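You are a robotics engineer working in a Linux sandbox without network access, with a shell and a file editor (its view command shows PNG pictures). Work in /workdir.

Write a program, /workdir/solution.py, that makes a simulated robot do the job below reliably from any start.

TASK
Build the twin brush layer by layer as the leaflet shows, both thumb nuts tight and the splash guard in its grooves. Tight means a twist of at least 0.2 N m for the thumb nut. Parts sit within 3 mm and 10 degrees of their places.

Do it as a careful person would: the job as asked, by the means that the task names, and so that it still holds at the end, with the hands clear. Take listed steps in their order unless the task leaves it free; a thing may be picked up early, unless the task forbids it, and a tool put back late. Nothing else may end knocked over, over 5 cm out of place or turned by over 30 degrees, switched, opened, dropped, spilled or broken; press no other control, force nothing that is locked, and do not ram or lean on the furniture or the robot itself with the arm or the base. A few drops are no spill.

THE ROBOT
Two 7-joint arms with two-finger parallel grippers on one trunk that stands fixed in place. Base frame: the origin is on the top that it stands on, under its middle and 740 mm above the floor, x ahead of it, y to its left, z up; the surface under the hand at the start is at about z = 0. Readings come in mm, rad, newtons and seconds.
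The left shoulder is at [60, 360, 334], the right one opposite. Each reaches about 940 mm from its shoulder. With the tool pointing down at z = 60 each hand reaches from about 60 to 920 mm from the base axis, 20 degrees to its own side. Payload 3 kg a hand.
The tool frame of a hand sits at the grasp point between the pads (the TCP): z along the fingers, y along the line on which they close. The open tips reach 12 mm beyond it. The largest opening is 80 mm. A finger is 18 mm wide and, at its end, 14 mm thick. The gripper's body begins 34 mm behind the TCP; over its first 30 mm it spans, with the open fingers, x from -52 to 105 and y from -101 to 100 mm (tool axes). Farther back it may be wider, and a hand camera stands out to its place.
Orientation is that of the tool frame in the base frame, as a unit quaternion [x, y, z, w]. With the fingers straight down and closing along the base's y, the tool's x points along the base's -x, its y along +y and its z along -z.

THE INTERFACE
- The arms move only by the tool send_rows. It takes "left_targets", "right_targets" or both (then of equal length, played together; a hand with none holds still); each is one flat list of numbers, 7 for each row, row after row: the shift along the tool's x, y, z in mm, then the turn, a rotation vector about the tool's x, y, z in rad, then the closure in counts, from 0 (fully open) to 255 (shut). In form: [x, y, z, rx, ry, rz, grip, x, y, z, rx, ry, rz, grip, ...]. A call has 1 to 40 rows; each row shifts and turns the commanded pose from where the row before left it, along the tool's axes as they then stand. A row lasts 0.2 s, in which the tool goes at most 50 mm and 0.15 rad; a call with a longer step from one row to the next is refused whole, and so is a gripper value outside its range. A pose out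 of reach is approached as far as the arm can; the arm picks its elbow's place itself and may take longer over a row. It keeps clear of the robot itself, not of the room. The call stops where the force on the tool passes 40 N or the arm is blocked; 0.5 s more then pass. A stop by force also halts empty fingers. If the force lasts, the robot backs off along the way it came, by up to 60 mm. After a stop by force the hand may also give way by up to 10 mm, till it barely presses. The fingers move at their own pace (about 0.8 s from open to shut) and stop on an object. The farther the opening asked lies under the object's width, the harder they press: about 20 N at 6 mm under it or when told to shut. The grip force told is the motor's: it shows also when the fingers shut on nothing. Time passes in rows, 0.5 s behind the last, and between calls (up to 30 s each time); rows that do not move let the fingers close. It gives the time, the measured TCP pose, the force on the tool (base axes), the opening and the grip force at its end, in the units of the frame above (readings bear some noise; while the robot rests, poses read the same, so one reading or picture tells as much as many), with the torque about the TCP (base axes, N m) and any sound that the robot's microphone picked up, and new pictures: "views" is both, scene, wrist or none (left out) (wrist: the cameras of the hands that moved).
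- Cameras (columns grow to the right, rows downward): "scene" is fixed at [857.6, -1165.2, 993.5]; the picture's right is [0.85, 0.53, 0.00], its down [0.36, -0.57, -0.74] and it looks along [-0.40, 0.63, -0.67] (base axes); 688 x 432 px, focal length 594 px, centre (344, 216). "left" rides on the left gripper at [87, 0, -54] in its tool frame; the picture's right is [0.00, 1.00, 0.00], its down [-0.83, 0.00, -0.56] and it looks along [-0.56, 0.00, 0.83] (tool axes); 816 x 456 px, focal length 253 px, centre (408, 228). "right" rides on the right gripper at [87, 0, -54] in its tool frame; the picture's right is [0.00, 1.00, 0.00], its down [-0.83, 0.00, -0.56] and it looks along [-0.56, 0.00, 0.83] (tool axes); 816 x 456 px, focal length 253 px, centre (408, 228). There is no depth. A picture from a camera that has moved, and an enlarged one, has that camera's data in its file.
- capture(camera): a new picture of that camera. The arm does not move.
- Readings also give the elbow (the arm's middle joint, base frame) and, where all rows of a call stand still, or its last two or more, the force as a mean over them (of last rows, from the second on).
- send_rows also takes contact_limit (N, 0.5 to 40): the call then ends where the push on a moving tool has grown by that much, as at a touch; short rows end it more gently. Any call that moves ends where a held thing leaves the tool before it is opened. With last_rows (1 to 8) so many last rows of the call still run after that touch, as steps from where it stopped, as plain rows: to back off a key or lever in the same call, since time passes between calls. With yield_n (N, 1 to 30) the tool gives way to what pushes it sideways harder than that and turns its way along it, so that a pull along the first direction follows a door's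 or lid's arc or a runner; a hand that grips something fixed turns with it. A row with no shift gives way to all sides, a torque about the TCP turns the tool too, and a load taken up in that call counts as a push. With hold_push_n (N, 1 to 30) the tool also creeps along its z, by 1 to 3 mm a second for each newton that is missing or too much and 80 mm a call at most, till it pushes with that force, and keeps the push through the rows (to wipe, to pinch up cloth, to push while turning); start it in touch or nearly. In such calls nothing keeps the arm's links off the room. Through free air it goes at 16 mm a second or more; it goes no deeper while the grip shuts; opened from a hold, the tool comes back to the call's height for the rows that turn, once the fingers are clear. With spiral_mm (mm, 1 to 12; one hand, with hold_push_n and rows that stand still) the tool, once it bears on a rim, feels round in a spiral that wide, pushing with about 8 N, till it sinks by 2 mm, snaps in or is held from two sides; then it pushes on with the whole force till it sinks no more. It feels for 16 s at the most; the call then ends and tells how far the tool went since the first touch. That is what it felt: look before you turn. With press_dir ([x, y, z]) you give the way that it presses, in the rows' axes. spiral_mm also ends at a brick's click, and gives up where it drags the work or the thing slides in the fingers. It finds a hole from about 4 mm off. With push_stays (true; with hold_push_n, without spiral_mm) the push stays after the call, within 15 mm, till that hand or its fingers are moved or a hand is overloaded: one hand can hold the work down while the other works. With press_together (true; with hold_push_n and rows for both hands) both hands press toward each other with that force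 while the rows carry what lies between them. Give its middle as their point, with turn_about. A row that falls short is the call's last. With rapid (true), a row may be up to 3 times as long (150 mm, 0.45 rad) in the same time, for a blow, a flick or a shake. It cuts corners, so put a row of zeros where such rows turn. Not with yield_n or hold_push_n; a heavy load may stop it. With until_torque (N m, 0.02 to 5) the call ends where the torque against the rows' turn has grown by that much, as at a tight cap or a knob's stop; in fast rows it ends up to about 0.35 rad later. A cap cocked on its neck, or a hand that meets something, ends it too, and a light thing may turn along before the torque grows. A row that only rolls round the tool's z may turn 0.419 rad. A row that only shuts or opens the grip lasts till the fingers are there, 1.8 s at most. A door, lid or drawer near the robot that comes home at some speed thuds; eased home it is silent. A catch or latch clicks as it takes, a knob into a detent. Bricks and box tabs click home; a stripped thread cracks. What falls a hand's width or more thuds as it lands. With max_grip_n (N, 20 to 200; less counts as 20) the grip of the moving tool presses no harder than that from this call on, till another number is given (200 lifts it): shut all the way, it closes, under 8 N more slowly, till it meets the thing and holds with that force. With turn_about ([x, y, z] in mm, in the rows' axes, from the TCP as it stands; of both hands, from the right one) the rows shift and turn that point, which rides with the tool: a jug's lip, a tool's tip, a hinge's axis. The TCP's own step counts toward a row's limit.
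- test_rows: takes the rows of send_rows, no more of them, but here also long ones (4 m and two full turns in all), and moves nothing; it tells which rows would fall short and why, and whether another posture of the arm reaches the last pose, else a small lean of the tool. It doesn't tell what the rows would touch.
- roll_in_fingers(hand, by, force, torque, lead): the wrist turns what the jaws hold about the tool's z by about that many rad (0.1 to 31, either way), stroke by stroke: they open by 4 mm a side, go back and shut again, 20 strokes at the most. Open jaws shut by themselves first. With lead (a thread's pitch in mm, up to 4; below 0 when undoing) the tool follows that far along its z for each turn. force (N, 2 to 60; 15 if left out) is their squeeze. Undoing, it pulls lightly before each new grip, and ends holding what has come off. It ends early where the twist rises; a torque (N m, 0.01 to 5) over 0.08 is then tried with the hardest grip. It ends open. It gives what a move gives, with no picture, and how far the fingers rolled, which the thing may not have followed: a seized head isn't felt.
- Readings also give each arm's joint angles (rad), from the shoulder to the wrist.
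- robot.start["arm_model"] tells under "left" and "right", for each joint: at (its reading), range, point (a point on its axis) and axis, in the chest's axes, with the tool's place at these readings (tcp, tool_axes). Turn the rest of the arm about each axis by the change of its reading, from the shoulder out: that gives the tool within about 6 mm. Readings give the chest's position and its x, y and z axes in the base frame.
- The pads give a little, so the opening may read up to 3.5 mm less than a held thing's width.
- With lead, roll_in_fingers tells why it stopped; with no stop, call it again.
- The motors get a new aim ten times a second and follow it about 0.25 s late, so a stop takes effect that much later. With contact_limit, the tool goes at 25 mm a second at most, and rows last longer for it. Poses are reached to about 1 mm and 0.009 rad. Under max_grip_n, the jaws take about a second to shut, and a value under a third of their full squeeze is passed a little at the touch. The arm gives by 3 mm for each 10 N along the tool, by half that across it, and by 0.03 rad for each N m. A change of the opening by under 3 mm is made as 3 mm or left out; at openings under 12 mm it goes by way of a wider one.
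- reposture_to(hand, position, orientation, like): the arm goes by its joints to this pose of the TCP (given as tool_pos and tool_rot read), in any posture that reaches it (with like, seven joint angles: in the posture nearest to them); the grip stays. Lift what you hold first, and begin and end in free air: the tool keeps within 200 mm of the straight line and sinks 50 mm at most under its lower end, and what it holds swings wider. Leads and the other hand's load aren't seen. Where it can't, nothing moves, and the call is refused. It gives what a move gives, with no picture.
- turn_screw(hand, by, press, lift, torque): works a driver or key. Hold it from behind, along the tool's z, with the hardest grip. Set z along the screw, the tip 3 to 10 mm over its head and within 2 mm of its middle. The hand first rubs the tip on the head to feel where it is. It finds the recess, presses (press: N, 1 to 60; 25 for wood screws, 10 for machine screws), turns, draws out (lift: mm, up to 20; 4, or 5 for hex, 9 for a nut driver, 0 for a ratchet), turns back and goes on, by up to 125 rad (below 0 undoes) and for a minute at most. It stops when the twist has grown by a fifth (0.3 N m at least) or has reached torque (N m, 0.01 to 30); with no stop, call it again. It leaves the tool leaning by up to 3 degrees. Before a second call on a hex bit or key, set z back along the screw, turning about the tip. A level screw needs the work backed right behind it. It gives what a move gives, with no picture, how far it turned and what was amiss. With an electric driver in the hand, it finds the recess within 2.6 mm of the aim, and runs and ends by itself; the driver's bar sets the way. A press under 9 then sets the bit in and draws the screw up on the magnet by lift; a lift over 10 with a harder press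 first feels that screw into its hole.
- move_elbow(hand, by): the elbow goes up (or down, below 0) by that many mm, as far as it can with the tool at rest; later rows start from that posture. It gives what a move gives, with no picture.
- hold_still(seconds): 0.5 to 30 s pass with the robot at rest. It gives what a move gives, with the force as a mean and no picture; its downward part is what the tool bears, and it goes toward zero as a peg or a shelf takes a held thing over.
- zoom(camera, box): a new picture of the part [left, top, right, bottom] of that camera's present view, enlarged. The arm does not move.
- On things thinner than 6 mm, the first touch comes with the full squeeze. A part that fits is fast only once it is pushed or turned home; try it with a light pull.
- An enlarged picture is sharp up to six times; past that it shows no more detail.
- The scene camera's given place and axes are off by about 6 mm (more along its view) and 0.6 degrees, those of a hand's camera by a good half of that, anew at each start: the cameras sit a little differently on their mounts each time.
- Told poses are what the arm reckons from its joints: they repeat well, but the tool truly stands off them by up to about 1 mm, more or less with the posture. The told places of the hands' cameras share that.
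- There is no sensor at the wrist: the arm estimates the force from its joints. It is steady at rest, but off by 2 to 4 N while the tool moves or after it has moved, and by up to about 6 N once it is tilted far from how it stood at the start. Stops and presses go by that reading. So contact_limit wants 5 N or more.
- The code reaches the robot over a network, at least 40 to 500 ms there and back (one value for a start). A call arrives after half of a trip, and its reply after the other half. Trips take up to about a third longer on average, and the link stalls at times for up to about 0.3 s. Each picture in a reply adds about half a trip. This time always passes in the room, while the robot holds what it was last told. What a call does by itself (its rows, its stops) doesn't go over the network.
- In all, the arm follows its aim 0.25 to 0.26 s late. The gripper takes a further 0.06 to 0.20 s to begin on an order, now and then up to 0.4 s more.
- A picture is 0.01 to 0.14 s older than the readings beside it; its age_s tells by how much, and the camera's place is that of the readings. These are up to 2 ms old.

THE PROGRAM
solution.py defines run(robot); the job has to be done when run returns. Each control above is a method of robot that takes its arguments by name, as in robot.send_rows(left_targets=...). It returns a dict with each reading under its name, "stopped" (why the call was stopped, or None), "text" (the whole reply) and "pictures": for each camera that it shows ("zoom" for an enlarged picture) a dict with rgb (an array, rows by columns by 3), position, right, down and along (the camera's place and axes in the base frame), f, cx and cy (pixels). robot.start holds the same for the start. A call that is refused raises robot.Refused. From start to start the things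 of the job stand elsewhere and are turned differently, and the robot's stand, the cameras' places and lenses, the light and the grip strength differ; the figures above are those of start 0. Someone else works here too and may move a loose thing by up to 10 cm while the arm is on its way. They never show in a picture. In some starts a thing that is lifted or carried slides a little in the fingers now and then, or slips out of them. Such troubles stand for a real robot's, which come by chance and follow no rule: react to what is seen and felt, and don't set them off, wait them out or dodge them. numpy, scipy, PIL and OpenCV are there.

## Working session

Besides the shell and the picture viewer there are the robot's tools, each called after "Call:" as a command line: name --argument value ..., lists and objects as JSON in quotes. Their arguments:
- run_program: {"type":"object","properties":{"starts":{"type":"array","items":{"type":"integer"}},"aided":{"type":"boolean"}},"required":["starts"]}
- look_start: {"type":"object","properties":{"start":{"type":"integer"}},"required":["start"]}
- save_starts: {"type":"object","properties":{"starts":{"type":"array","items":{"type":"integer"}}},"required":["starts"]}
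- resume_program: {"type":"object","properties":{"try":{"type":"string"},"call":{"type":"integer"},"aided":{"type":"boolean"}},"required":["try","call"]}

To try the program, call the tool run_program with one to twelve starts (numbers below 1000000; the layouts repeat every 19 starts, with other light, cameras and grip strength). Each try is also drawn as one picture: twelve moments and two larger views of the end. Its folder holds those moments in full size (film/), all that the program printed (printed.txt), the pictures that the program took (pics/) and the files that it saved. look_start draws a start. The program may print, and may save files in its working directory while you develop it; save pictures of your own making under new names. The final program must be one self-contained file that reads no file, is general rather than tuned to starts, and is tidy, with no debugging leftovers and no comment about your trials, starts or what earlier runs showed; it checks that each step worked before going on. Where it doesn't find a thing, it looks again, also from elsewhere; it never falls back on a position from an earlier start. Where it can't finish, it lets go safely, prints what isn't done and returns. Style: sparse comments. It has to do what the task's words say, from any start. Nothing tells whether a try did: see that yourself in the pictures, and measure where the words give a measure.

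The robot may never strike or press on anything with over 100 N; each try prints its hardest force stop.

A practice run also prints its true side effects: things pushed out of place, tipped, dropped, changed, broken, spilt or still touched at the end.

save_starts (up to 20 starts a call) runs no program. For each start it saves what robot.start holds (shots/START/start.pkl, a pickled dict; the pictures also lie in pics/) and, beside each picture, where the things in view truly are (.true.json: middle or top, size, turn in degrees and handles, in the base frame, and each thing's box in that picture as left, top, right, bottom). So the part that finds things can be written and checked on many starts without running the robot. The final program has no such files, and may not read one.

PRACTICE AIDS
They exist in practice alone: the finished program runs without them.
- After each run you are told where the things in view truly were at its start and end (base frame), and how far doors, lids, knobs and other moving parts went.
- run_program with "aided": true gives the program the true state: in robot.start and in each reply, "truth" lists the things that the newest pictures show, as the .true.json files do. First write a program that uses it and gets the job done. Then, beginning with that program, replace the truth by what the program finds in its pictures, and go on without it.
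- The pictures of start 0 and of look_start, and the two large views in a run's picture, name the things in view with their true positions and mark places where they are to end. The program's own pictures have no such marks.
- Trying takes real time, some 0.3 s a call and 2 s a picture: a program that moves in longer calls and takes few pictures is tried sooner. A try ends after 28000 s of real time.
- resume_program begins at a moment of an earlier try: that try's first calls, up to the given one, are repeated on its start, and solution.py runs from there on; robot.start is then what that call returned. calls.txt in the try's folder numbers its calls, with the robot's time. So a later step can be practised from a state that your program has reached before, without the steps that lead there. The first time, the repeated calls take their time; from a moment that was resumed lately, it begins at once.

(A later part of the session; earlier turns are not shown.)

View /workdir/v/s92.png

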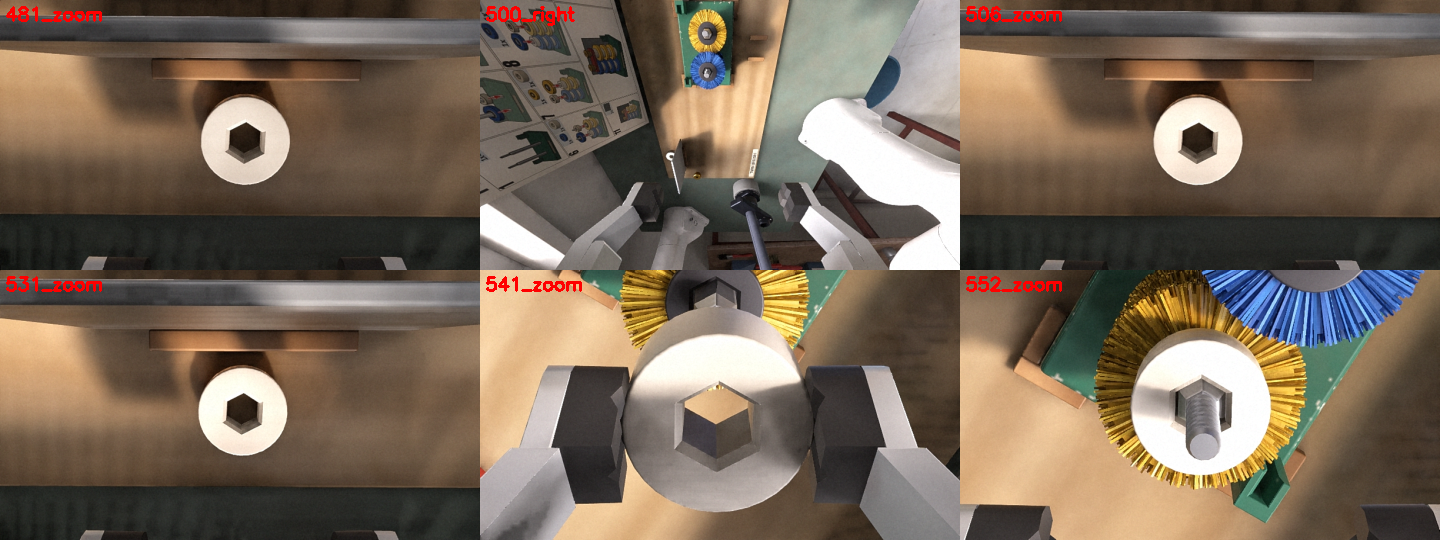

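```bash
cd /workdir && md5sum solution.py && wc -l solution.py && python3 -m py_compile solution.py && echo compiled && grep -nE "open\(|pickle|imwrite|imread|np\.save|np\.load|truth|\.json|DEBUG|TODO" solution.py; echo ---; grep -nE "^(import|from) " solution.py; echo ---; grep -nE "#" solution.py | head -60; echo ---; grep -n "print(" solution.py
```

```text
c100b26a1c0874695bf26312638fa1ad  solution.py
1767 solution.py
compiled
940:    def way_into_open(self, thing, shoulder):
1469:        shift, top = self.bench.way_into_open(thing, self.arm.shoulder), thing.place + thing.kind.half[2] * UP
---
5:import itertools
6:from dataclasses import dataclass, replace
7:from functools import partial
9:import cv2
10:import numpy as np
11:from scipy.optimize import least_squares
12:from scipy.spatial import cKDTree
13:from scipy.spatial.transform import Rotation
---
21:FOOT_RADIUS = 87.0  # of the room that the arm leaves round its own foot
26:# The kit, in the axes of its base: x from the left shaft to the right one, y towards the guard, z from the table.
35:CORRIDOR = 130.0  # from the guard's holder to the middle of the gap between it and the base
39:# ---------------------------------------------------------------- geometry
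144:# ---------------------------------------------------------------- arms
336:# ---------------------------------------------------------------- fitting outlines to pictures
337:# A model is a function of the eye's place (in the thing's axes) that gives rows [point, tangent] of its visible edges.
516:# ---------------------------------------------------------------- spotting things by colour
603:# ---------------------------------------------------------------- the things' outlines
669:    # Seen edge-on, only its corners tell where it is within its own plane.
676:# ---------------------------------------------------------------- kinds of things
684:    turns: int           # in how many turns about its axis it fits; 0 for any
685:    grip_z: float        # height of the grasp point over its middle
686:    most_lean: float     # of the hand against its axis, if it is to be fitted from that grasp
688:    most_tilt: int = 0   # in degrees, at which it may come to rest after a fall
728:# The leaflet: what goes on the left and on the right shaft, from the bottom up, and all parts on their seats in order.
753:    # Seen along its axis, its tilt hardly shows; so the ways in which it can rest there get the benefit of the doubt.
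827:# ---------------------------------------------------------------- keeping clear
881:    phantoms: list       # things that a closer look did not bear out
882:    misses: list         # poses at which gripping failed
883:    holder: np.ndarray = None  # where the guard stood in its holder
934:        rim = half - 2 * (kind.model is ring_model)  # the bristles are thinner than the hub
1018:    final: bool          # whether the thing can be measured and fitted as it is then held
1080:# ---------------------------------------------------------------- the job
1083:    # Where the hand looks over the board from: x, y, z and the camera's side, in the axes of the kit.
1091:        self.held = None  # its pose is in the tool's axes
1093:    # ------------------------------------------------------------ getting about
1144:    # ------------------------------------------------------------ looking
1296:    # ------------------------------------------------------------ taking and putting down
1439:    # ------------------------------------------------------------ things that the fingers do not get round
1541:    # ------------------------------------------------------------ fitting
1672:    # ------------------------------------------------------------ the whole
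---
1734:                print(f'Trouble: {trouble}.')
1756:            print(f'Trouble: {trouble}.')
1758:        print('Not fitted: ' + ', '.join(left) + '.' if left else 'The twin brush is built.')
1766:        print(f'Giving up: {trouble}.')
```

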